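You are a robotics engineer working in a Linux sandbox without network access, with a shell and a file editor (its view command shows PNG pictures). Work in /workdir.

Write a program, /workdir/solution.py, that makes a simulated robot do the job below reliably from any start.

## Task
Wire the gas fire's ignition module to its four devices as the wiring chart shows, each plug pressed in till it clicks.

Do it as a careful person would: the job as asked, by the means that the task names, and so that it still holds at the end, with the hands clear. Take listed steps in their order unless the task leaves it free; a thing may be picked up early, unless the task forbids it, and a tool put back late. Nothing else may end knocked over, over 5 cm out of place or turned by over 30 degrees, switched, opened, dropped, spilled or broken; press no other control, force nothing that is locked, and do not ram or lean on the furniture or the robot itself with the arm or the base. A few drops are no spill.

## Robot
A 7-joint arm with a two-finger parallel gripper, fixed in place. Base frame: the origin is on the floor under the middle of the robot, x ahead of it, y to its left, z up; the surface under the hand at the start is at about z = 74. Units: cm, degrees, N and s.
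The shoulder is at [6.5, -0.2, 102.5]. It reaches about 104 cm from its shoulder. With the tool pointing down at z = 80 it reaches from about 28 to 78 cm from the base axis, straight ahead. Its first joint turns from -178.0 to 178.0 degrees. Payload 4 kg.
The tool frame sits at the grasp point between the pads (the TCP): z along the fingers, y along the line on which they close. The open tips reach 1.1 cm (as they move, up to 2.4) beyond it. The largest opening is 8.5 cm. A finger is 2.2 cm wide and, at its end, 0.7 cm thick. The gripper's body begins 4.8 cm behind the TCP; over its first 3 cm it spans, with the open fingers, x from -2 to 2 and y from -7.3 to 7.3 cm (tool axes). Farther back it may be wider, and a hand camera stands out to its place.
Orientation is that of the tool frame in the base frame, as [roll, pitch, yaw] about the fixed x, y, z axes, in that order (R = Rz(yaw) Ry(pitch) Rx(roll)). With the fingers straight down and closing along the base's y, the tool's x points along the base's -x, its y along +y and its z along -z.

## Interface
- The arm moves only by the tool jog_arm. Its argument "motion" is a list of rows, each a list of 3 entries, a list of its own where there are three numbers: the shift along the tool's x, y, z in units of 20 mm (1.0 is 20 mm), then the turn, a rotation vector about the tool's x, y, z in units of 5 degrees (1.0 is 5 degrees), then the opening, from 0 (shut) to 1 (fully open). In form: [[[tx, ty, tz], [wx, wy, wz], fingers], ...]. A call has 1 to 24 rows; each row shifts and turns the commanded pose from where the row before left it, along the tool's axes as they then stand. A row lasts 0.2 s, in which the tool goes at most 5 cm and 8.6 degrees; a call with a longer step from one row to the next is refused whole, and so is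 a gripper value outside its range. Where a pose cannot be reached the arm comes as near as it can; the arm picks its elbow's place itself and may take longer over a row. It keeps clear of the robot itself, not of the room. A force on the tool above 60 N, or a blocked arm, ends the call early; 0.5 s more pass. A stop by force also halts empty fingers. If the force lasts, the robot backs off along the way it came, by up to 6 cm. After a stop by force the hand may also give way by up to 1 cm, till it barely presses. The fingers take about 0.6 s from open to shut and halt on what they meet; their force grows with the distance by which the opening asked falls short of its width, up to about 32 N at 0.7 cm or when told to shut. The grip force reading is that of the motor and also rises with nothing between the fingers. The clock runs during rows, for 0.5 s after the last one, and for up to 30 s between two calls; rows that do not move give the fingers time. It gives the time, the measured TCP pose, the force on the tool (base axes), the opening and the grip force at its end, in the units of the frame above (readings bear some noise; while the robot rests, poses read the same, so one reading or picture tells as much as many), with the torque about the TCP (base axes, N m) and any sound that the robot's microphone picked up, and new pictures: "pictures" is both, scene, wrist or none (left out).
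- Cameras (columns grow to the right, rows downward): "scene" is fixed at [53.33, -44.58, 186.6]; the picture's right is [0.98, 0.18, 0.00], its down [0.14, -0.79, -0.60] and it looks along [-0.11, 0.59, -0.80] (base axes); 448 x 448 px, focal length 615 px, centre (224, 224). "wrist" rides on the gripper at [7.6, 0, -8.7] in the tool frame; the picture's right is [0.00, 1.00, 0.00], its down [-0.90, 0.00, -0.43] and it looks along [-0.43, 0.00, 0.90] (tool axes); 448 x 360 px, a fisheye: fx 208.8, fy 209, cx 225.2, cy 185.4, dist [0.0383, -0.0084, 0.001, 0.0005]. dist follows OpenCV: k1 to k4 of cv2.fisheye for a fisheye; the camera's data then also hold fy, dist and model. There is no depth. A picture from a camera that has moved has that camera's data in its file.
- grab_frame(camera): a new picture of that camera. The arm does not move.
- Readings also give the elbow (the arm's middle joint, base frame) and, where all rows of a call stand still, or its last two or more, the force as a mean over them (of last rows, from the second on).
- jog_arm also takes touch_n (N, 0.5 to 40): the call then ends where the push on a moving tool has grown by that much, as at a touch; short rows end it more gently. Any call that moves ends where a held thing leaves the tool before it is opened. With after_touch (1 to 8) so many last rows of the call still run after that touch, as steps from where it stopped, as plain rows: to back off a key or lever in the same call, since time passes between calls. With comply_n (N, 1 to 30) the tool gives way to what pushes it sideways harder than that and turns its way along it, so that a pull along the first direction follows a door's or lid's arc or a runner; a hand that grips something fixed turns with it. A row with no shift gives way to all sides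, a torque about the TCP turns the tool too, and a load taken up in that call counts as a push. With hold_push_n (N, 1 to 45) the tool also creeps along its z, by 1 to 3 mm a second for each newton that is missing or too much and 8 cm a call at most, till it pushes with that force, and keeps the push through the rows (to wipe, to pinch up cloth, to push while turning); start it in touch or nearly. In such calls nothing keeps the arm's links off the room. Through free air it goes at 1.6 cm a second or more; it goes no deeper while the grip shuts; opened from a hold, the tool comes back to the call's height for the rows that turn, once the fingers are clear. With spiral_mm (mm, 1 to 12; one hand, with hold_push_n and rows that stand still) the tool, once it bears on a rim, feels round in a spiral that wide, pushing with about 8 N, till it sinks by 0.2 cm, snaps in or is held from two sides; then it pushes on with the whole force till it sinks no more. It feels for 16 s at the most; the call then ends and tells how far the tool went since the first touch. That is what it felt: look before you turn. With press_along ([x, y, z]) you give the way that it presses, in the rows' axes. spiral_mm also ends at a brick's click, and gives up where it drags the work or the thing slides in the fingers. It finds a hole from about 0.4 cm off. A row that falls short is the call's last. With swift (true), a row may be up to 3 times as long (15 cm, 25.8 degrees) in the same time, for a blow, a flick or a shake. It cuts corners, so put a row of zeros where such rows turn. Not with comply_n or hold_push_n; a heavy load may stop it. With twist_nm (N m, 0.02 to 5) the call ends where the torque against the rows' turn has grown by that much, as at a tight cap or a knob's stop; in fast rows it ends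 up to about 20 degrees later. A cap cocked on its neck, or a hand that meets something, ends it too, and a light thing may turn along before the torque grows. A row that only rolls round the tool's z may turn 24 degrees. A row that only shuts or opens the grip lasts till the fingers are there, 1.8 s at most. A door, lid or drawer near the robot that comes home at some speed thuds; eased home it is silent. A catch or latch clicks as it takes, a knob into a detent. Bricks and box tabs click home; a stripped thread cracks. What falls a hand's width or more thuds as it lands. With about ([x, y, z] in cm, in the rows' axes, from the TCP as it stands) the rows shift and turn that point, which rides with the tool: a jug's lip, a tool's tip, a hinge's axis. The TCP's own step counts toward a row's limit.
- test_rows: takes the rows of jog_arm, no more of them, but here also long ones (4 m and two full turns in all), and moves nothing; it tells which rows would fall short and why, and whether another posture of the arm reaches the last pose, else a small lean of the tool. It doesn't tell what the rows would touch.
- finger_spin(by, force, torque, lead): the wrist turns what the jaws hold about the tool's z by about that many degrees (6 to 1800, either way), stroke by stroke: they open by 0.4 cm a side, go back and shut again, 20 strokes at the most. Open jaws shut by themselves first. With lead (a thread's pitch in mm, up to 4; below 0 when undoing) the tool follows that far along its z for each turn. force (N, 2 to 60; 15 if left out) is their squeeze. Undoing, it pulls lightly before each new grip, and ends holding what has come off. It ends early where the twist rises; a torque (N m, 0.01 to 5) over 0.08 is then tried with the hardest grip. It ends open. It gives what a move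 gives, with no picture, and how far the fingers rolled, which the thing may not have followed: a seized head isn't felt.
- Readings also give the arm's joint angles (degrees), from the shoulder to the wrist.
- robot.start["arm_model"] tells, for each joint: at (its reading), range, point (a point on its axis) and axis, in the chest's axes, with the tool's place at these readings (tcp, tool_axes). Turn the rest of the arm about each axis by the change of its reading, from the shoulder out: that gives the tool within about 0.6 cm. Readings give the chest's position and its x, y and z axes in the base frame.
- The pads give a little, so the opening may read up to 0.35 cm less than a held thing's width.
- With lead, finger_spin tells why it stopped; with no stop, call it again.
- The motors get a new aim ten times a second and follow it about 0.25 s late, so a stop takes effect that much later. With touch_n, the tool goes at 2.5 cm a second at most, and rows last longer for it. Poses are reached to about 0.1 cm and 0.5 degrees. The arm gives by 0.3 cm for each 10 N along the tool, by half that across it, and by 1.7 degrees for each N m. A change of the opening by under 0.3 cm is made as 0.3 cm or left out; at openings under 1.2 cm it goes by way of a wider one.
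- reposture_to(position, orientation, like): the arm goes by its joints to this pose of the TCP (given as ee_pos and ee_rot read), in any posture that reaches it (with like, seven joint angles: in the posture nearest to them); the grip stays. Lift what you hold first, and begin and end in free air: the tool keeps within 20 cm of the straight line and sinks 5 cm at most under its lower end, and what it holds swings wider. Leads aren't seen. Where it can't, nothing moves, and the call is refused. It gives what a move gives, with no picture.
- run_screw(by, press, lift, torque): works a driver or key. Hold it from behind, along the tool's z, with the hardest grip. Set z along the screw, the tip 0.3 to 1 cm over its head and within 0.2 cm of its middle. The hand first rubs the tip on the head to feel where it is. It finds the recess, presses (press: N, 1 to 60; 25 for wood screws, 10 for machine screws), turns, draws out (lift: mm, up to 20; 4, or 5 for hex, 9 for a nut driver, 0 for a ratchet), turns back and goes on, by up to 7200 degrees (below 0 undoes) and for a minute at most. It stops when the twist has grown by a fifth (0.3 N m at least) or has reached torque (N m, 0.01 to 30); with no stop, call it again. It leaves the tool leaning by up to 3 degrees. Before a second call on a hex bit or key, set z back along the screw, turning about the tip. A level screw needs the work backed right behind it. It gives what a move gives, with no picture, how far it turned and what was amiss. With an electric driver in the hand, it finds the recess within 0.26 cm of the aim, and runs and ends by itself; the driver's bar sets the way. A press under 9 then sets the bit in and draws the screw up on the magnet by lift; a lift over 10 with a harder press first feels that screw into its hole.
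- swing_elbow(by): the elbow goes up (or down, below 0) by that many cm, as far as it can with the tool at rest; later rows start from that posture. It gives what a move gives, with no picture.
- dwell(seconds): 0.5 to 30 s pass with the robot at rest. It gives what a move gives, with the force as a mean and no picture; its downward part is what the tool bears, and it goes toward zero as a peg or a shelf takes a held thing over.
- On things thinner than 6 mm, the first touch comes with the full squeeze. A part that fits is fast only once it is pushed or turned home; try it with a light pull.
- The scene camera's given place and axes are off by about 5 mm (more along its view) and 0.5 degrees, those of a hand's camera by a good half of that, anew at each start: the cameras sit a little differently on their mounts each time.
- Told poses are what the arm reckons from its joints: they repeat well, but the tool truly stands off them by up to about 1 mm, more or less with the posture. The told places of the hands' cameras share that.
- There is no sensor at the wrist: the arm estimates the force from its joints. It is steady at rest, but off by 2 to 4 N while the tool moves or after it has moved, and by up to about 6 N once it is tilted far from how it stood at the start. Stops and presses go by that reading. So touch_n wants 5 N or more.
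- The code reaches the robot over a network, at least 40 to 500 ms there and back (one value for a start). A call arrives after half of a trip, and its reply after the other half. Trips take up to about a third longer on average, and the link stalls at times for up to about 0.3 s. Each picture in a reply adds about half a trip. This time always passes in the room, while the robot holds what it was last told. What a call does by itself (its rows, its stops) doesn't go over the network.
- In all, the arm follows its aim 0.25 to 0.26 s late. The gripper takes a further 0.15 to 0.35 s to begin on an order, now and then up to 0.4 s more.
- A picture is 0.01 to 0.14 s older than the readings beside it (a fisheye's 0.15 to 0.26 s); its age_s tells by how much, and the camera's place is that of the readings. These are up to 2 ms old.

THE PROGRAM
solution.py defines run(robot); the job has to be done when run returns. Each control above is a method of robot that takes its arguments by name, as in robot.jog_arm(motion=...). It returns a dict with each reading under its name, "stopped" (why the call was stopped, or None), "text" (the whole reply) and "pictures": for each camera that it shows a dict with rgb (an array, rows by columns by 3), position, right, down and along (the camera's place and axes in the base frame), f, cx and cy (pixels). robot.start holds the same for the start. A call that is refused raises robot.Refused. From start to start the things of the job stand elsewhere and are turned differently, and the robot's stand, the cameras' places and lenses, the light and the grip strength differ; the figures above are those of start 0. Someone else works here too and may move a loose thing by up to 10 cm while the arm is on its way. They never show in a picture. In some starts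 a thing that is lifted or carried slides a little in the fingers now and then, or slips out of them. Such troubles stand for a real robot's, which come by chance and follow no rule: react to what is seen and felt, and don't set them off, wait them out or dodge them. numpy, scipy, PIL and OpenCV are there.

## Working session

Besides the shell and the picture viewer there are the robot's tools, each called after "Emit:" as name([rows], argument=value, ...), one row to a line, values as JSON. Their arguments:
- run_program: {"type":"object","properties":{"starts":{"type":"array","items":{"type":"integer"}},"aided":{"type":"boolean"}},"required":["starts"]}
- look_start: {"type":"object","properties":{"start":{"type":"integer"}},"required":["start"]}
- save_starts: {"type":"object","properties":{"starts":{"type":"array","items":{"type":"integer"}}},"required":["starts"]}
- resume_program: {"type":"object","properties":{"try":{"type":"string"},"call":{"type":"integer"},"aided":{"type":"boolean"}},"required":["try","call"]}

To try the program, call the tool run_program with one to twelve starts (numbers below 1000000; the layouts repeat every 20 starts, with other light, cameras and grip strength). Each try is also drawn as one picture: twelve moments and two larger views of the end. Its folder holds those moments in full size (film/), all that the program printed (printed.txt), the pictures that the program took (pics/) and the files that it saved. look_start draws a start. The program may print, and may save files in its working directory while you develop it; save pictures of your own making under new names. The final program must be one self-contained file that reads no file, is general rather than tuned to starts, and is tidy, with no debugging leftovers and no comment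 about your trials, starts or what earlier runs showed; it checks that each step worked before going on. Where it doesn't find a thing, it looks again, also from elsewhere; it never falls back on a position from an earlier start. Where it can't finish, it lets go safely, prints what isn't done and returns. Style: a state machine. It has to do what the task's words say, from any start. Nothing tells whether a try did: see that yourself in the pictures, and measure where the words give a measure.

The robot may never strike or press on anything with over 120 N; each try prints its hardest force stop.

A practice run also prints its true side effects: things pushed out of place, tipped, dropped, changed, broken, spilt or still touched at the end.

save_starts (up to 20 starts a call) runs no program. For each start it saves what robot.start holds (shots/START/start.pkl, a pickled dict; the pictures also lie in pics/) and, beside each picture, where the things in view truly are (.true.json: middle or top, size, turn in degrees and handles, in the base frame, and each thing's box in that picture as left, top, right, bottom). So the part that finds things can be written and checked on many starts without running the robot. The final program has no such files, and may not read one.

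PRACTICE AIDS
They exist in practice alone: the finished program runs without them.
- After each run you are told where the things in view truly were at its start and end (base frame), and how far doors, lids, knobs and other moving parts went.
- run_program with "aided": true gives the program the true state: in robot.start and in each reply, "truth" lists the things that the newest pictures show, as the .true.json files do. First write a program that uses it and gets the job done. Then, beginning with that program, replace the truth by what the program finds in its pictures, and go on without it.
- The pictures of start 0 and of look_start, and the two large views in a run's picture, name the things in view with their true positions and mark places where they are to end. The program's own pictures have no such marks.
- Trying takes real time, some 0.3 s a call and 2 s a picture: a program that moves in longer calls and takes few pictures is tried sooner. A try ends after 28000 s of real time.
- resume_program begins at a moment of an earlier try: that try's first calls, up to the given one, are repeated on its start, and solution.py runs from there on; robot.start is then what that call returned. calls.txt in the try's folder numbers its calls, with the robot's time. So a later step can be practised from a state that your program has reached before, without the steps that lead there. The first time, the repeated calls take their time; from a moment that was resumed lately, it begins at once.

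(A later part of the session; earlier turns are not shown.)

```bash
cd /workdir && cat src/d_plan.py
```

```text
# ---------------------------------------------------------------- planning

Pick = namedtuple("Pick", "pose opening cost")
Seat = namedtuple("Seat", "place azimuth straight cost")
Route = namedtuple("Route", "socket plug start seats cost")
Fetch = namedtuple("Fetch", "socket pick way cost")


class Grip(namedtuple("Grip", "centre angle")):
    """A plug in the jaws: its middle in the tool frame, and its angle from the fingers."""

    @property
    def axes(self):
        return plug_axes(0.0, self.angle - 90.0, 180.0)

    @property
    def tip(self):
        return self.centre + PIN_TIP * self.axes[:, 0]

    @property
    def reserve(self):
        """How far the plug's front stands out beyond the pads."""
        return (self.centre - [PAD_HALF, 0, PAD_TIP]) @ self.axes[:, 0] + BODY_HALF[0]

    def plug(self, colour, arm):
        return Plug(colour, arm.position + arm.axes @ self.centre, arm.axes @ self.axes, 0.0)

    def lying(self, place, azimuth):
        return Pose.placing(self.centre, place, azimuth, 90.0 - self.angle)

    def standing(self, place, azimuth):
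        return Pose.placing(self.tip, place, azimuth, -self.angle)


def lowest_corner(tilt):
    return np.array([-PAD_HALF * np.sign(tilt), 0.0, PAD_TIP])


def pad_pose(place, azimuth, tilt, lift=0.2):
    """The pads round a plug that lies flat at a place, their lowest corner lift over its underside.

    As the hand leans back, that corner stays where it is."""
    height = lift - BODY_HALF[2] + PAD_HALF * abs(np.sin(np.radians(tilt)))
    ahead = PAD_HALF * np.cos(np.radians(max(tilt, 0.0))) - 0.7
    return Pose.placing([0, 0, PAD_TIP], place + height * UP + ahead * level(azimuth), azimuth, tilt)


USUAL_GRIP = Grip(-pad_pose(np.zeros(3), 0.0, GRIP_TILT).p @ tool_axes(0.0, GRIP_TILT), 90.0 - GRIP_TILT)


class Scene:
    """What lies about, as one round of pictures shows it."""

    def __init__(self, views, board, filled, leans):
        self.views, self.board, self.leans = views, board, leans
        self.filled = {socket: colour for socket, colour in filled.items() if self.stands_in(socket, colour)}
        loose = [colour for colour in COLOURS if list(self.filled.values()).count(colour) < 2]
        self.plugs = [plug for colour in loose for plug in find_plugs(views, board, colour, self.filled)]
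        self.wired = {colour: self.trace(colour) for colour in COLOURS if colour in self.filled.values()}
        self._loops = {}
        for colour in COLOURS:
            points = np.vstack([[board.origin + 99 * UP], *(v for k, v in self.wired.items() if k != colour)])
            self._loops[colour] = cKDTree(points[points[:, 2] > board.origin[2] + 1.2])

    def stands_in(self, socket, colour):
        """Whether a plug of that colour stands in the socket."""
        points = self.board.socket(socket) + np.outer([0.7, 1.5, 2.3], UP)
        covers = [view.cover(colour, points, 0.35).mean() for view in self.views if view.shows(points).all()]
        return len(covers) < 2 or sorted(covers)[-2] > 0.25

    def trace(self, colour):
        """The course of a lead, from a plugged-in end if it has one; None if no end is seen."""
        ends = [(self.board.socket(k) + 4.0 * UP, UP) for k in self.filled if self.filled[k] == colour]
        ends += [(plug.along(SLEEVE_END), -plug.direction) for plug in self.plugs if plug.colour == colour]
        if len(ends) < 2:
            return trace_lead(self.views, self.board, colour, *ends[0])[0] if ends else None
        forth, forth_score = trace_lead(self.views, self.board, colour, *ends[0], ends[1][0])
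        back, back_score = trace_lead(self.views, self.board, colour, *ends[1], ends[0][0])
        return forth if forth_score > back_score else back[::-1]

    def untwisted(self, socket):
        """The lean at a socket that leaves its lead without twist: the mirror image of the other end's."""
        mate = next(sum(row) - socket for row in CHART_ROWS if socket in row)
        if mate in self.filled:
            return 2 * self.board.azimuth - self.leans[mate]
        return self.board.azimuth + 120.0 * np.sign(SOCKET_V[socket] - SOCKET_V[mate])

    def cable(self, points, colours=COLOURS):
        """How surely a lead passes through each point."""
        return np.max([agreed_cover(self.views, colour, points, 0.2)[0] for colour in colours], axis=0)

    def loop_gaps(self, pose, colour):
        """From each ball of the hand to the plugged-in leads of the other colours."""
        gaps = self._loops[colour].query(hand_centres(pose, LOADED_HAND), distance_upper_bound=10.0)[0]
        return np.minimum(gaps, 10.0) - LOADED_HAND[:, 3]

    def sweep(self, arm, way, colour, count=12):
        """The least room and slack along a way, and how far the hand would drag another lead."""
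        room = slack = np.inf
        caught = dragged = 0.0
        before = hand_centres(way[0], LOADED_HAND)
        for pose in (a.towards(b, (k + 1) / count) for a, b in zip(way, way[1:]) for k in range(count)):
            centres = hand_centres(pose, LOADED_HAND)
            room = np.minimum(room, self.board.hand_clearance(pose, self.filled, LOADED_HAND))
            slack = np.minimum(slack, arm.slack(pose))
            caught = np.maximum(caught, np.clip((0.5 - self.loop_gaps(pose, colour)) / 1.5, 0, 1) ** 2)
            dragged = dragged + caught * np.linalg.norm(centres - before, axis=-1)
            before = centres
        return room, slack, dragged.max(-1)

    def others(self, plug):
        return [other for other in self.plugs if np.linalg.norm(other.centre - plug.centre) > 0.8]

    def plug_gap(self, points, apart_from):
        """From points to the nearest other loose plug."""
        spines = [plug.along(np.linspace(-1.8, 1.8, 5)) for plug in self.others(apart_from)]
        if not spines:
            return np.full(points.shape[:-1], 99.0)
        return np.linalg.norm(points[..., None, :] - np.concatenate(spines), axis=-1).min(-1) - 0.75

    def other_end(self, plug):
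        """Where a plug's lead comes from, and whether it is plugged in there."""
        for socket, colour in self.filled.items():
            if colour == plug.colour:
                return self.board.socket(socket), True
        return next((other.centre for other in self.others(plug) if other.colour == plug.colour),
                    plug.along(-15.0)), False


def shunned(places, earlier, radius):
    """A cost for places near those at which earlier attempts failed."""
    return sum(2.5 * np.exp(-(np.linalg.norm(places - place, axis=-1) / radius) ** 2) for place in earlier)


def plan_picks(scene, arm, plug):
    """Ways to take a plug from above, the best first."""
    board, picks = scene.board, []
    table = board.origin[2]
    azimuth = arm.unwound(heading(plug.direction), plug.centre)
    spin = Rotation.from_rotvec(np.radians(plug.dip) * level(azimuth + 90.0))
    for tilt in (0.0, -12.0, 12.0, -25.0, 25.0, -40.0):
        if not -26 < tilt + plug.dip < GRIP_TILT + 3:
            continue
        for opening, slide, lift in grid([3.0, 2.3], [0.0, -0.5, -1.0], [0.22, 0.55]).reshape(-1, 3):
            flat = pad_pose(np.zeros(3), azimuth, tilt + plug.dip, lift)
            pose = Pose(plug.along(slide) + spin.apply(flat.p), azimuth, tilt)
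            pose = pose.shifted(max(table + 0.2 - pose.point(lowest_corner(tilt))[2], 0) * UP)
            across = np.linspace(0.85, opening / 2 + 0.75, 5)
            tips = pose.p + grid(np.linspace(-PAD_HALF, PAD_HALF, 5), np.r_[across, -across],
                                 [PAD_TIP]).reshape(-1, 3) @ pose.axes.T
            room = min(board.hand_clearance(pose, scene.filled), board.distance(tips, scene.filled).min() + 0.5)
            slack = min(arm.slack(pose), arm.slack(pose.shifted(4 * UP)))
            if room < 0.5 or slack < 2:
                continue
            under = tips * [1, 1, 0] + (table + 0.2) * UP
            cables = np.mean((scene.cable(under) > 0.5) & (tips[:, 2] < table + 0.5))
            loops = np.maximum(-scene.loop_gaps(pose.shifted(np.outer([0, 3, 6], UP)), plug.colour).min(1), 0).mean()
            cost = (abs(tilt) / 25 + max(-tilt - plug.dip, 0) / 20 + abs(slide) + 3 * (lift - 0.22) + (3.0 - opening) + 15 * cables + loops
                    + 12 * max(0.2 - scene.plug_gap(tips, plug).min(), 0) + 3 * max(1.5 - room, 0)
                    + 0.3 * max(15 - slack, 0))
            picks.append(Pick(pose, opening, cost))
    return sorted(picks, key=lambda pick: pick.cost)


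def plan_leans(scene, arm, socket, colour, grip, straight):
    """Azimuths in which the hand could press a plug into a socket, and what each costs.

    straight is the azimuth, whole turns counted, at which the lead would leave without a bend."""
    place = scene.board.socket(socket)
    azimuth = arm.bearing(place) + np.arange(-165.0, 166.0, 7.5)
    pose = grip.standing(place - UP, azimuth)
    slack = np.minimum(arm.slack(pose), arm.slack(pose.shifted(8 * UP)))
    room = scene.board.hand_clearance(pose, scene.filled)
    crowd = np.maximum(1.0 - scene.loop_gaps(pose, colour), 0).sum(1)
    cost = 0.25 * np.maximum(15 - slack, 0) + 2 * np.maximum(1.5 - room, 0) + 0.3 * crowd
    cost += (wrap(azimuth - scene.untwisted(socket)) / 70) ** 2
    cost[(slack < 3) | (room < 0.3)] = np.inf
    bend = np.abs(azimuth - np.asarray(straight)[..., None])
    return azimuth, cost + (bend / 90) ** 2 + (np.maximum(bend - 55, 0) / 35) ** 2


def towed(end, towards, length):
    """Where the loose end of a lead comes to lie when its other end is drawn to a place."""
    span = (end - towards) * [1, 1, 0]
    distance = np.linalg.norm(span, axis=-1, keepdims=True) + 1e-6
    return end - span * np.maximum(1 - length / distance, 0)


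def plan_seats(scene, arm, plug, start, socket, earlier):
    """Clear spots of the table, and headings, at which the hand can lean back; the best first.

    start is the pose in which the plug is taken. The plug must not be turned so that its lead winds."""
    board = scene.board
    source, tethered = scene.other_end(plug)
    options = grid(np.arange(10.0, 28.1, 1.5), np.arange(-36.0, 36.1, 2.0), np.arange(0.0, 360.0, 15.0)).reshape(-1, 3)
    place = board.world(np.c_[options[:, :2], np.full(len(options), BODY_HALF[2])])
    azimuth = arm.unwound(board.azimuth + options[:, 2], place)
    tilts = np.linspace(start.tilt + plug.dip, GRIP_TILT, 3)
    slack = np.min([arm.slack(pad_pose(place + lift * UP, azimuth, tilt)) for tilt in tilts for lift in (0, 6)], axis=0)
    moved, onward = (np.linalg.norm(place - other, axis=1) for other in (plug.centre, board.socket(socket)))
    keep = (slack > 6) & (np.abs(azimuth - arm.bearing(place)) < 155) & ((moved < 12) | (onward < 27))
    if tethered:
        keep &= np.linalg.norm(place - 5.0 * level(azimuth) - source, axis=1) < TETHER - 2
    place, azimuth, slack, moved, onward = (values[keep] for values in (place, azimuth, slack, moved, onward))
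    poses = [pad_pose(place, azimuth, tilt) for tilt in tilts]
    room = np.min([board.hand_clearance(pose, scene.filled) for pose in poses], axis=0)
    loops = np.min([scene.loop_gaps(pose, plug.colour).min(1) for pose in poses], axis=0)
    foot = grid(np.arange(-3.6, 3.7, 0.6), np.arange(-1.8, 1.9, 0.6)).reshape(-1, 2)
    foot = (place[:, None] + foot[:, :1] * level(azimuth)[:, None]
            + foot[:, 1:] * level(azimuth + 90.0)[:, None] - 0.45 * UP)
    own = (scene.cable(foot, [plug.colour]) > 0.35) & (np.linalg.norm(foot - plug.along(-1.5), axis=-1) > 6.0)
    clutter = (scene.cable(foot, [c for c in COLOURS if c != plug.colour]) > 0.35).sum(1) + 0.5 * own.sum(1)
    bend = wrap(start.azimuth - heading(plug.centre - source))
    swing = wrap(heading(place - source) - heading(plug.centre - source))
    straight = start.azimuth - bend + swing
    stranded = 0.0
    if not tethered:
        source = towed(source, place, LEAD_LENGTH + 2)
        stranded = np.maximum(5.5 - board.distance(towed(source, board.socket(socket), LEAD_LENGTH - 3)), 0)
    at_socket = straight + wrap(heading(board.socket(socket) - source) - heading(place - source))
    leans, lean_cost = plan_leans(scene, arm, socket, plug.colour, USUAL_GRIP, at_socket)
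    cost = (2.0 * np.minimum(clutter, 5) + 4 * np.maximum(1.5 - scene.plug_gap(foot, plug).min(1), 0)
            + 0.04 * moved + 0.08 * np.maximum(onward - 19, 0) + shunned(place, earlier, 4.0)
            + ((azimuth - straight - 0.7 * bend) / 50) ** 2 + (swing / 110) ** 2
            + 0.3 * np.maximum(9 - np.linalg.norm(place - source, axis=1), 0)
            + 0.15 * np.maximum(20 - slack, 0) + np.maximum(2.0 - room, 0) + 1.5 * np.maximum(2.0 - loops, 0)
            + 0.2 * np.maximum(14 - board.local(place)[:, 0], 0) + 0.8 * stranded
            + (lean_cost + np.abs(leans - azimuth[:, None]) / 200).min(1))
    cost[room < 0.8] = np.inf
    return [Seat(place[k], azimuth[k], at_socket[k], cost[k]) for k in np.argsort(cost)[:200] if np.isfinite(cost[k])]


def plan_routes(scene, arm, socket, colour, earlier):
    """Ways from the table to a socket, for each plug of its colour and each winding of the wrist."""
    for plug in scene.plugs:
        picks = plan_picks(scene, arm, plug) if plug.colour == colour else []
        for turns in (-360.0, 0.0, 360.0) if picks else ():
            start = picks[0].pose._replace(azimuth=picks[0].pose.azimuth + turns)
            wound = abs(start.azimuth - arm.bearing(start.p))
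            seats = plan_seats(scene, arm, plug, start, socket, earlier) if wound < 190 else []
            if seats:
                far = np.linalg.norm(plug.centre - scene.board.socket(socket))
                cost = picks[0].cost + seats[0].cost + max(wound - 165, 0) / 8 + 0.03 * far
                yield Route(socket, plug, start, seats, cost)


def plan_crossing(scene, arm, start, end, colour, least=3.0):
    """The two poses between which the hand crosses from start to end, over parts and leads."""
    heights = np.maximum(end.p[2] + np.array([0.0, 3.0, 6.5, 10.0, 14.0]) + least, start.p[2] + 1.0)
    way = [pose.shifted(np.outer(heights - pose.p[2], UP)) for pose in (start, end)]
    room, slack, dragged = scene.sweep(arm, way, colour, 24)
    cost = 0.08 * heights + 0.3 * dragged + 3 * np.maximum(1.5 - room, 0) + 0.3 * np.maximum(5 - slack, 0)
    return [pose._replace(p=pose.p[cost.argmin()]) for pose in way]


def plan_carries(scene, arm, route, grip, straight, earlier):
    """Ways on which the hand stands a plug up and brings it over its socket, the best first."""
    board, colour, now = scene.board, route.plug.colour, arm.pose
    place = board.socket(route.socket)
    leans, lean_cost = plan_leans(scene, arm, route.socket, colour, grip, straight)
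    lean_cost += np.abs(leans - now.azimuth) / 200
    entries = np.array([out * level(board.azimuth + side) + height * UP
                        for out, sides in ((0, (0,)), (7, (-70, -35, 0, 35, 70)), (13, (-35, 0, 35)))
                        for side in sides for height in (2.5, 5.5, 9.0, 12.5)])
    index, entry, lift = grid(np.argsort(lean_cost)[:10], np.arange(len(entries)), [4, 9, 14]).reshape(-1, 3).T
    lean, entry = leans[index], place + entries[entry]
    raised = (0.8 * now.point(grip.tip) + 0.2 * entry) * [1, 1, 0] + np.outer(board.origin[2] + lift, UP)
    way = [Pose.placing(grip.tip, raised, 0.8 * now.azimuth + 0.2 * lean, np.full(len(lean), 30.0)),
           *(grip.standing(tip, lean)._replace(tilt=np.full(len(lean), -grip.angle)) for tip in (entry, place + 1.5 * UP))]
    lifted = now.shifted(3 * UP)
    room, slack, dragged = scene.sweep(arm, [lifted, *way], colour)
    length = sum(np.linalg.norm(b.p - a.p, axis=-1) for a, b in zip([lifted, *way], way))
    cost = (lean_cost[index] + 0.3 * dragged + 0.03 * length + 1.5 * np.maximum(1.5 - room, 0)
            + 0.3 * np.maximum(8 - slack, 0) + shunned(way[1].point([0, 0, -8.0]), earlier, 4.0))
    source, tethered = scene.other_end(route.plug)
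    for pose in (way[0], way[0].towards(way[1], 0.5), way[1]) if tethered else ():
        sleeve = pose.point(grip.centre + SLEEVE_END * grip.axes[:, 0])
        cost += np.maximum(lead_needed(source, sleeve, -pose.axes @ grip.axes[:, 0]) - LEAD_LENGTH + 5, 0) ** 2 / 2
    cost[(room < 0.3) | (slack < 2)] = np.inf
    return [[lifted, *(Pose(*(field[k] for field in pose)) for pose in way)]
            for k in np.argsort(cost)[:120] if np.isfinite(cost[k])]


def lead_needed(socket, place, leaving):
    """The length of lead from the plug in a socket to a place which it leaves in some direction."""
    chord = place - socket - 4.0 * UP
    bends = np.arccos(np.clip([unit(chord)[..., 2], -(unit(chord) * leaving).sum(-1)], -1, 1))
    return np.linalg.norm(chord, axis=-1) + 2.5 * (bends - np.sin(bends)).sum(0)


def plan_landing(scene, arm, colour, root, pose, sense, back):
    """The way on which a lead, held back cm from its loose plug, is laid out on the table, and its cost.

    root is where the lead comes from; sense tells whether the hand, now at pose, faces the plug."""
    board, tail = scene.board, min(back + 2.5, 15.0)
    lift = min(back + 9.0, 19.0)
    span = np.sqrt(max((LEAD_LENGTH - back - 4) ** 2 - (lift - 7.5) ** 2, 100))
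    sides = np.arange(-50.0, 51.0, 10.0)
    azimuth = board.azimuth + sides

    def out(distance, height):
        return root * [1, 1, 0] + distance * level(azimuth) + (board.origin[2] + height) * UP

    facing = arm.unwound(azimuth + 90.0 * (1 - sense), out(15.0, 0.0))
    over, down = (Pose(place, facing, 0.0 * sides) for place in (
        out(min(span, 20 - 0.35 * tail), lift), out(min(span, max(20 - 0.8 * tail, 13)), 2.5 + 0.3 * tail)))
    strip = np.stack([out(distance, 0.2) for distance in np.arange(15.0, 24.0, 0.5)], 1)
    cost = (np.abs(sides) / 40 + np.abs(facing - pose.azimuth) / 90
            + (scene.cable(strip, [c for c in COLOURS if c != colour]) > 0.35).sum(1)
            + 3 * np.maximum(1.5 - board.hand_clearance(down, scene.filled, LOADED_HAND), 0)
            + np.maximum(1.0 - scene.loop_gaps(down, colour).min(1), 0)
            + 0.3 * np.maximum(25 - arm.slack(down._replace(p=out(22.0, 6.0))), 0)
            + 0.3 * np.maximum(8 - arm.slack(over), 0))
    over, down = (Pose(*(field[cost.argmin()] for field in poses)) for poses in (over, down))
    return [*plan_crossing(scene, arm, pose, over, colour, 0.0), down], cost.min()


def plan_fetches(scene, arm, socket, colour, earlier):
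    """Ways to take a lead by its cable and lay its loose plug out on the clear table."""
    board = scene.board
    tethered = colour in scene.wired
    course = scene.wired[colour] if tethered else scene.trace(colour)
    if course is None:
        return
    for back in range(2, 18) if tethered else range(2, LEAD_LENGTH - 1, 2):
        here, onward = course[-1 - back], unit(course[-back] - course[-2 - back])
        root = course[0] if tethered else board.world([0, np.clip(board.local(here)[1], -15, 15), 0])
        for sense in (1, -1) if scene.cable(here[None], [colour])[0] > 0.1 else ():
            hold = Plug(colour, here, plug_axes(heading(sense * onward), -sense * np.degrees(np.arcsin(onward[2]))), 1.0)
            for pick in plan_picks(scene, arm, hold)[:1]:
                way, cost = plan_landing(scene, arm, colour, root, pick.pose, sense, back if tethered else 4)
                yield Fetch(socket, pick, way, pick.cost + cost + 0.4 * back * tethered
                            + shunned(pick.pose.p, earlier, 2.0))
```

```bash
cd /workdir && cat src/e_job.py
```

```text
# ---------------------------------------------------------------- the job

class Job:
    """A state machine: each state is a method that returns the next one."""
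    MAX_TRIES = 8

    def __init__(self, robot):
        self.robot, self.arm = robot, Arm(robot)
        self.board, self.mount, self.scene = None, np.zeros(6), None
        self.wanted = {socket: colour for colour, row in zip(COLOURS, CHART_ROWS) for socket in row}
        self.filled, self.leans = {}, {}
        self.tries = dict.fromkeys(SOCKET_ORDER, 0)
        self.tried = {socket: [] for socket in SOCKET_ORDER}
        self.lookouts = [45.0, 0.0, -35.0, 70.0, 20.0, -15.0]
        self.route = self.plug = self.pick = self.seat = self.grip = self.face = self.lean = self.drift = None
        self.way_back, self.regrips, self.tipped, self.look_further = [], 0, 0.0, False

    def run(self):
        state = self.find_board
        while state is not None:
            try:
                state = state()
            except (Setback, self.robot.Refused) as trouble:
                print(f"{state.__name__}: {trouble}")
                if self.scene is None:
                    state = self.search_board
                else:
                    state = self.finish if state in (self.recover, self.survey) else self.recover

    # -- helpers

    def view(self):
        return View(self.arm.reply["pictures"]["wrist"], self.mount)

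    def over(self, u, v, h, turn=0.0, tilt=0.0):
        """A pose over the table, drawn towards the robot as far as the arm needs it."""
        place = self.board.world([u, v, h])
        while True:
            pose = Pose(place, self.arm.unwound(self.board.azimuth + turn, place), tilt)
            if self.arm.slack(pose) > 10 or np.linalg.norm((place - self.arm.shoulder)[:2]) < 45:
                return pose if self.arm.slack(pose) > 5 else pose._replace(tilt=0.0)
            place = place - level(self.arm.bearing(place))

    def rise(self):
        """Straight up out of the leads, then to the travelling height with the fingers pointing down."""
        arm = self.arm
        for turn, limit in ((0, SNAG_N), (-50, SNAG_N), (100, SNAG_N), (-50, SNAG_N), (0, 40.0)):
            u, v, h = self.board.local(arm.position)
            if h > TRAVEL_H - 1:
                return
            if turn:
                eased = arm.pose.shifted(-2.0 * UP * (h > 10))
                arm.move(eased, Pose(eased.p, eased.azimuth + turn, eased.tilt / 2), touch_n=SNAG_N)
            clear = arm.pose.shifted(np.clip(TRAVEL_H - 6 - h, 0, 18 if u < 18 else 6) * UP)
            if not (self.filled and arm.move(clear, touch_n=limit)):
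                arm.move(clear, self.over(min(u, 22.0), v, TRAVEL_H)._replace(azimuth=clear.azimuth))
        if self.board.local(arm.position)[2] < TRAVEL_H - 3:
            raise Setback("the hand is caught")

    def descend_to(self, pose, picture="none"):
        """From the travelling height straight down to a pose."""
        u, v, _ = self.board.local(pose.p)
        self.arm.go(self.over(min(u, 24.0), v, TRAVEL_H)._replace(azimuth=pose.azimuth),
                    pose.shifted((4.0 if u > 18 else 10.0) * UP), pose, picture=picture)

    def holding(self):
        return self.arm.opening == 0 and 0.9 < self.arm.width < 2.1

    def loosen(self, opening):
        """Opens the jaws for a new grip on the plug, but not time and again."""
        self.regrips += 1
        if self.regrips > 5:
            raise Setback("the plug will not sit well in the jaws")
        self.arm.grip(opening)

    def depth(self):
        """How far the held plug's pin reaches below the face of its socket."""
        return self.board.socket(self.route.socket)[2] - self.arm.pose.point(self.grip.tip)[2]

    # -- states: getting to know the place

    def find_board(self):
        self.board = find_board(View(self.robot.start["pictures"]["scene"]))
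        return self.measure_board if self.board else self.search_board

    def search_board(self):
        arm = self.arm
        if not self.lookouts:
            print("The board with the sockets was not found.")
            return self.finish
        bearing = self.lookouts.pop(0)
        place = arm.shoulder * [1, 1, 0] + 38.0 * level(bearing) + (TABLE_Z + 32.0) * UP
        arm.move(arm.pose.shifted(max(place[2] - arm.position[2], 0) * UP), Pose(place, bearing, 0.0), picture="both")
        pictures = arm.reply["pictures"]
        self.board = find_board(View(pictures["wrist"])) or find_board(View(pictures["scene"]))
        return self.measure_board if self.board else self.search_board

    def measure_board(self):
        arm = self.arm
        arm.move(self.over(6, 0, TRAVEL_H + 2), picture="wrist")
        self.board = find_board(self.view()) or self.board
        arm.straighten()
        pictures = []
        for place in MEASURING_VIEWS:
            arm.move(self.over(*place), picture="wrist")
            pictures.append(arm.reply["pictures"]["wrist"])
        result = calibrate(pictures, self.board)
        if result is None:
            raise Setback("the sockets are not where they seemed to be")
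        self.board, self.mount = result
        return self.survey

    def survey(self):
        arm = self.arm
        self.rise()
        arm.opening = FULL_OPENING
        side = 1 if self.board.local(arm.position)[1] > 0 else -1
        views = []
        for u, v, *rest in SURVEY_VIEWS + FURTHER_VIEWS * self.look_further:
            arm.move(self.over(u, v * side, *rest), step=4.5, picture="wrist")
            views.append(self.view())
        arm.straighten()
        self.scene = Scene(views, self.board, self.filled, self.leans)
        self.filled = self.scene.filled
        return self.choose

    def choose(self):
        scene, arm = self.scene, self.arm
        waiting = [k for k in SOCKET_ORDER if k not in self.filled and self.tries[k] < self.MAX_TRIES]
        if not waiting:
            return self.finish
        socket = min(waiting, key=lambda k: self.tries[k] // 4)
        colour, tried = self.wanted[socket], self.tried[socket]
        plans = list(plan_routes(scene, arm, socket, colour, tried))
        easy = any(plan.cost < 12 for plan in plans)
        if not easy and not self.look_further:
            self.look_further = True
            return self.survey
        self.tries[socket] += 1
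        if not easy or self.tries[socket] % 4 == 0:
            fetches = [fetch._replace(cost=fetch.cost + 10 * (not easy))
                       for fetch in plan_fetches(scene, arm, socket, colour, tried)]
            plans = fetches or plans if easy else fetches + plans
        if not plans:
            self.tries[socket] += 3
            raise Setback(f"no {colour} plug within reach")
        self.route = min(plans, key=lambda plan: plan.cost)
        self.way_back, self.regrips, self.look_further = [], 0, False
        return self.fetch if isinstance(self.route, Fetch) else self.approach

    # -- states: from the table into the jaws

    def fetch(self):
        arm, (socket, pick, way, _) = self.arm, self.route
        self.tried[socket].append(pick.pose.p)
        arm.opening = pick.opening
        self.descend_to(pick.pose.shifted(2.5 * UP))
        arm.move(pick.pose.shifted(-0.6 * UP), step=0.5, touch_n=6)
        arm.grip(0)
        if arm.width < 0.1:
            raise Setback("the jaws missed the lead")
        arm.go(*way, step=2.5, touch_n=SNAG_N)
        arm.grip(3.0)
        return self.survey

    def approach(self):
        arm, (socket, plug, start, seats, _) = self.arm, self.route
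        arm.opening = 3.6
        self.descend_to(start.shifted(4.5 * UP), picture="wrist")
        plug, _ = fit_plug([self.view(), *open_views(self.scene.views, plug.colour, plug.centre)],
                           plug, shift=(0.4, 0.4, 0.3), turn=(20.0, 8.0, 8.0))
        if plug.match < 0.5:
            raise Setback("the plug is no longer there")
        self.plug = settled(plug, self.board)
        picks = plan_picks(self.scene, arm, self.plug)
        if not picks:
            raise Setback("no way to take the plug")
        pose = picks[0].pose
        pose = pose._replace(azimuth=start.azimuth + wrap(pose.azimuth - start.azimuth))
        self.pick = picks[0]._replace(pose=pose)
        for self.seat in seats[:40:4]:
            place, azimuth = self.seat.place, self.seat.azimuth
            self.tried[socket].append(place)
            lean = [pad_pose(place, azimuth, tilt) for tilt in np.linspace(pose.tilt + self.plug.dip, GRIP_TILT, 3)]
            if arm.can_reach(pose, pose.shifted(4 * UP), lean[0].shifted(3 * UP), *lean, lean[-1].shifted(6 * UP)):
                return self.take
        raise Setback("the arm cannot follow the plan")

    def take(self):
        arm, pose = self.arm, self.pick.pose
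        arm.opening = self.pick.opening
        arm.go(pose.shifted(2.0 * UP), rest=2, within=0.12)
        if arm.move(pose, step=0.5, touch_n=7) and arm.position[2] > pose.p[2] + 0.45:
            raise Setback("the fingers landed on something")
        arm.grip(0)
        if not self.holding():
            raise Setback("the jaws missed the plug")
        self.grip = Grip(arm.axes.T @ (self.plug.centre - arm.position) * [1, 0, 1],
                         90.0 - arm.pose.tilt - self.plug.dip)
        return self.set_down

    def set_down(self):
        arm, seat = self.arm, self.seat
        down = self.grip.lying(seat.place, seat.azimuth)
        down = down.shifted(max(self.board.origin[2] + 0.2 - down.point(lowest_corner(down.tilt))[2], 0) * UP)
        source, tethered = self.scene.other_end(self.route.plug)
        # A lead that is dragged along is drawn a little too far, so that it lies slack.
        beyond = (seat.place - source) * [1, 1, 0]
        beyond = 2.0 * unit(beyond) * (not tethered and np.linalg.norm(beyond) > TETHER - 5)
        way = plan_crossing(self.scene, arm, arm.pose, down.shifted(beyond), self.plug.colour)
        arm.go(*way, down.shifted(2.0 * UP + beyond), down.shifted(1.5 * UP), step=2.5, within=0.3,
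               **({"touch_n": SNAG_N} if self.filled else {}))
        if not self.holding():
            raise Setback("the plug slipped out")
        if arm.move(down, step=0.5, touch_n=7) and arm.position[2] > down.p[2] + 1.1:
            raise Setback("the plug landed on something")
        return self.lean_back

    def lean_back(self):
        arm, seat = self.arm, self.seat
        self.loosen(CAGE if arm.width < 1.5 else arm.width + 0.3)
        for _ in range(3):
            tilts = np.linspace(arm.pose.tilt, GRIP_TILT, int(abs(GRIP_TILT - arm.pose.tilt) / 7) + 2)
            if not arm.move(*(pad_pose(seat.place, seat.azimuth, tilt) for tilt in tilts)):
                break
        arm.settle(pad_pose(seat.place, seat.azimuth, GRIP_TILT), 0.15)
        arm.grip(0, picture="wrist")
        self.drift, self.tipped = None, 0.0
        return self.check_grip

    def check_grip(self):
        arm, seat = self.arm, self.seat
        flat = Plug(self.plug.colour, seat.place, plug_axes(seat.azimuth, 0.0), 0.0)
        face = top_face(self.view(), flat)
        if face is None:
            raise Setback("the plug is not in the jaws")
        ahead = face[0] - FACE_FRONT
        self.grip = Grip(arm.axes.T @ (flat.along(ahead) - arm.position) * [1, 0, 1], 90.0 - arm.pose.tilt)
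        self.face = face - [ahead, ahead, 0.0]
        # A plug that its lead has tipped looks longer or shorter than a flat one.
        stretch = abs(face[0] - face[1] - FACE_LENGTH)
        if stretch > (0.22 if self.tipped else 0.125):
            self.tipped = max(self.tipped, min(0.5 + 1.5 * stretch, 1.3))
        elif 0.25 < self.grip.reserve < 1.35 and abs(face[2]) < 0.15 and 1.1 < arm.width < 1.5:
            return self.carry
        self.drift = 0.4 * (ahead > 0.4) if self.drift is None else np.clip(ahead, -0.8, 1.0)
        self.seat = seat._replace(place=flat.along(ahead))
        return self.regrip

    def regrip(self):
        arm, seat = self.arm, self.seat
        pose = pad_pose(seat.place + self.drift * level(seat.azimuth), seat.azimuth, GRIP_TILT)
        self.loosen(3.2)
        arm.go(pose.shifted(self.tipped * UP), step=0.8, within=0.15)
        if self.tipped:
            # Held lightly and high, a tipped plug is pressed flat on the table.
            arm.grip(1.1)
            idle = arm.force[2]
            for _ in range(12):
                arm.move(pose._replace(p=arm.aim[0] - 0.3 * UP), pressing=True, rest=2)
                if arm.position[2] < pose.p[2] + 0.1 or arm.force[2] - idle > 30:
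                    break
            arm.move(arm.pose._replace(azimuth=pose.azimuth, tilt=pose.tilt), pressing=True)
        arm.grip(0, picture="wrist")
        return self.check_grip

    # -- states: from the jaws into the socket

    def carry(self):
        arm, socket = self.arm, self.route.socket
        for way in plan_carries(self.scene, arm, self.route, self.grip, self.seat.straight, self.tried[socket])[::10]:
            if arm.can_reach(*way, way[-1].shifted(-3.3 * UP)):
                break
        else:
            raise Setback("the arm cannot bring the plug to its socket")
        self.tried[socket].append(way[2].point([0, 0, -8.0]))
        self.lean, self.way_back = way[-1].azimuth, way[:1]
        for pose in way[1:]:
            arm.go(*self.way_back[:len(self.way_back) == 1], pose, step=2.5, touch_n=SNAG_N)
            self.way_back.insert(0, pose)
            if not self.holding():
                raise Setback("the plug slipped out")
        return self.aim

    def aim(self):
        arm = self.arm
        arm.go(self.way_back[0], step=1.0, within=0.1, picture="wrist")
        face = top_face(self.view(), self.grip.plug(self.plug.colour, arm)) if self.holding() else None
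        if face is None:
            raise Setback("the plug is not in the jaws")
        front, rear, side = face - self.face
        slide = front if abs(front - rear) < 0.25 else min(front, rear, key=abs)
        self.grip = self.grip._replace(centre=self.grip.centre + self.grip.axes @ [slide, 1.4 * side, 0.0])
        if not 0.1 < self.grip.reserve < 1.6 or abs(side) > 0.25:
            print("aim: the plug has slid in the jaws")
            return self.bring_back
        return self.clear_socket

    def clear_socket(self):
        arm = self.arm
        low = self.grip.standing(self.board.socket(self.route.socket) + 0.25 * UP, self.lean)
        for reach in (2.0, 3.0):
            arm.go(low, step=0.6, within=0.15, picture="wrist")
            if not lead_at_pin(self.view(), self.grip.plug(self.plug.colour, arm)):
                break
            for u, v in ((reach, 0), (-reach, 0), (0, 0.6 * reach), (0, -0.6 * reach)):
                arm.move(low.shifted([u, v, 0] @ self.board.axes), step=0.6, touch_n=6)
                arm.move(low, step=0.6)
        return self.press

    def press(self):
        arm = self.arm
        arm.heard = ""
        for ahead, aside in FEELING_PATTERN:
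            place = self.board.socket(self.route.socket) + ahead * level(self.lean) + aside * level(self.lean + 90.0)
            hover = self.grip.standing(place + 0.5 * UP, self.lean)
            arm.go(hover._replace(p=np.array([*arm.position[:2], hover.p[2]])), hover, step=0.6, rest=2, within=0.1)
            idle = arm.force[2]
            arm.move(hover.shifted(-1.2 * UP), step=0.3, touch_n=7)
            most = 0.0
            for _ in range(10):
                arm.move(hover._replace(p=arm.aim[0] - 0.3 * UP), pressing=True, rest=2)
                force = arm.force[2] - idle
                if "snap" in arm.heard and force > min(max(most + 6, 20), 45):
                    break
                if "snap" not in arm.heard:
                    most = force
                    if force > 48 or (force > 12 and self.depth() < 0.25):
                        break
            if "snap" in arm.heard:
                self.filled[self.route.socket], self.leans[self.route.socket] = self.plug.colour, self.lean
                return self.let_go
            if self.depth() > 0.25:
                print("press: no click")
                return self.bring_back
        print("press: the pin finds no hole")
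        return self.bring_back

    def let_go(self):
        arm, self.way_back = self.arm, []
        arm.move(arm.pose, pressing=True)
        arm.grip(2.2)
        now = arm.pose
        back = [now.shifted(-length * now.axes[:, 2]) for length in (5.0, 8.0, 11.0)]
        back = [pose for pose in back if pose is back[0] or arm.slack(pose) > 6]
        arm.move(*back, step=0.8, touch_n=8)
        return self.survey

    # -- states: when something has gone wrong, and the end

    def bring_back(self):
        arm, way, self.way_back = self.arm, self.way_back, []
        arm.go(arm.pose.shifted(1.0 * UP), *way, step=2.5, touch_n=2 * SNAG_N)
        return self.set_down

    def recover(self):
        arm = self.arm
        if arm.opening == 0 and arm.width > 0.1:
            if self.way_back:
                self.regrips += 5
                return self.bring_back
            now = arm.pose
            above = now.point(lowest_corner(now.tilt))[2] - self.board.origin[2]
            arm.move(now.shifted(-max(above - 0.5, 0) * UP), step=1.0, touch_n=6)
        self.way_back = []
        if arm.opening < 2.2:
            arm.grip(2.6)
        return self.survey

    def finish(self):
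        if self.arm.opening < 2.2:
            self.arm.grip(2.6)
        missing = [socket for socket in SOCKET_ORDER if socket not in self.filled]
        for socket in missing:
            print(f"Not done: the {self.wanted[socket]} plug is not in the {SOCKET_NAMES[socket]} socket.")
        if not missing:
            print("All eight plugs have clicked home.")
        return None


def settled(plug, board):
    """A plug that is measured as nearly flat on the table lies flat on it."""
    if abs(plug.dip) > 6 or board.local(plug.centre)[2] > BODY_HALF[2] + 0.2:
        return plug
    centre = np.array([*plug.centre[:2], board.origin[2] + BODY_HALF[2]])
    return plug._replace(centre=centre, axes=plug_axes(heading(plug.direction), 0.0))


def run(robot):
    Job(robot).run()
```

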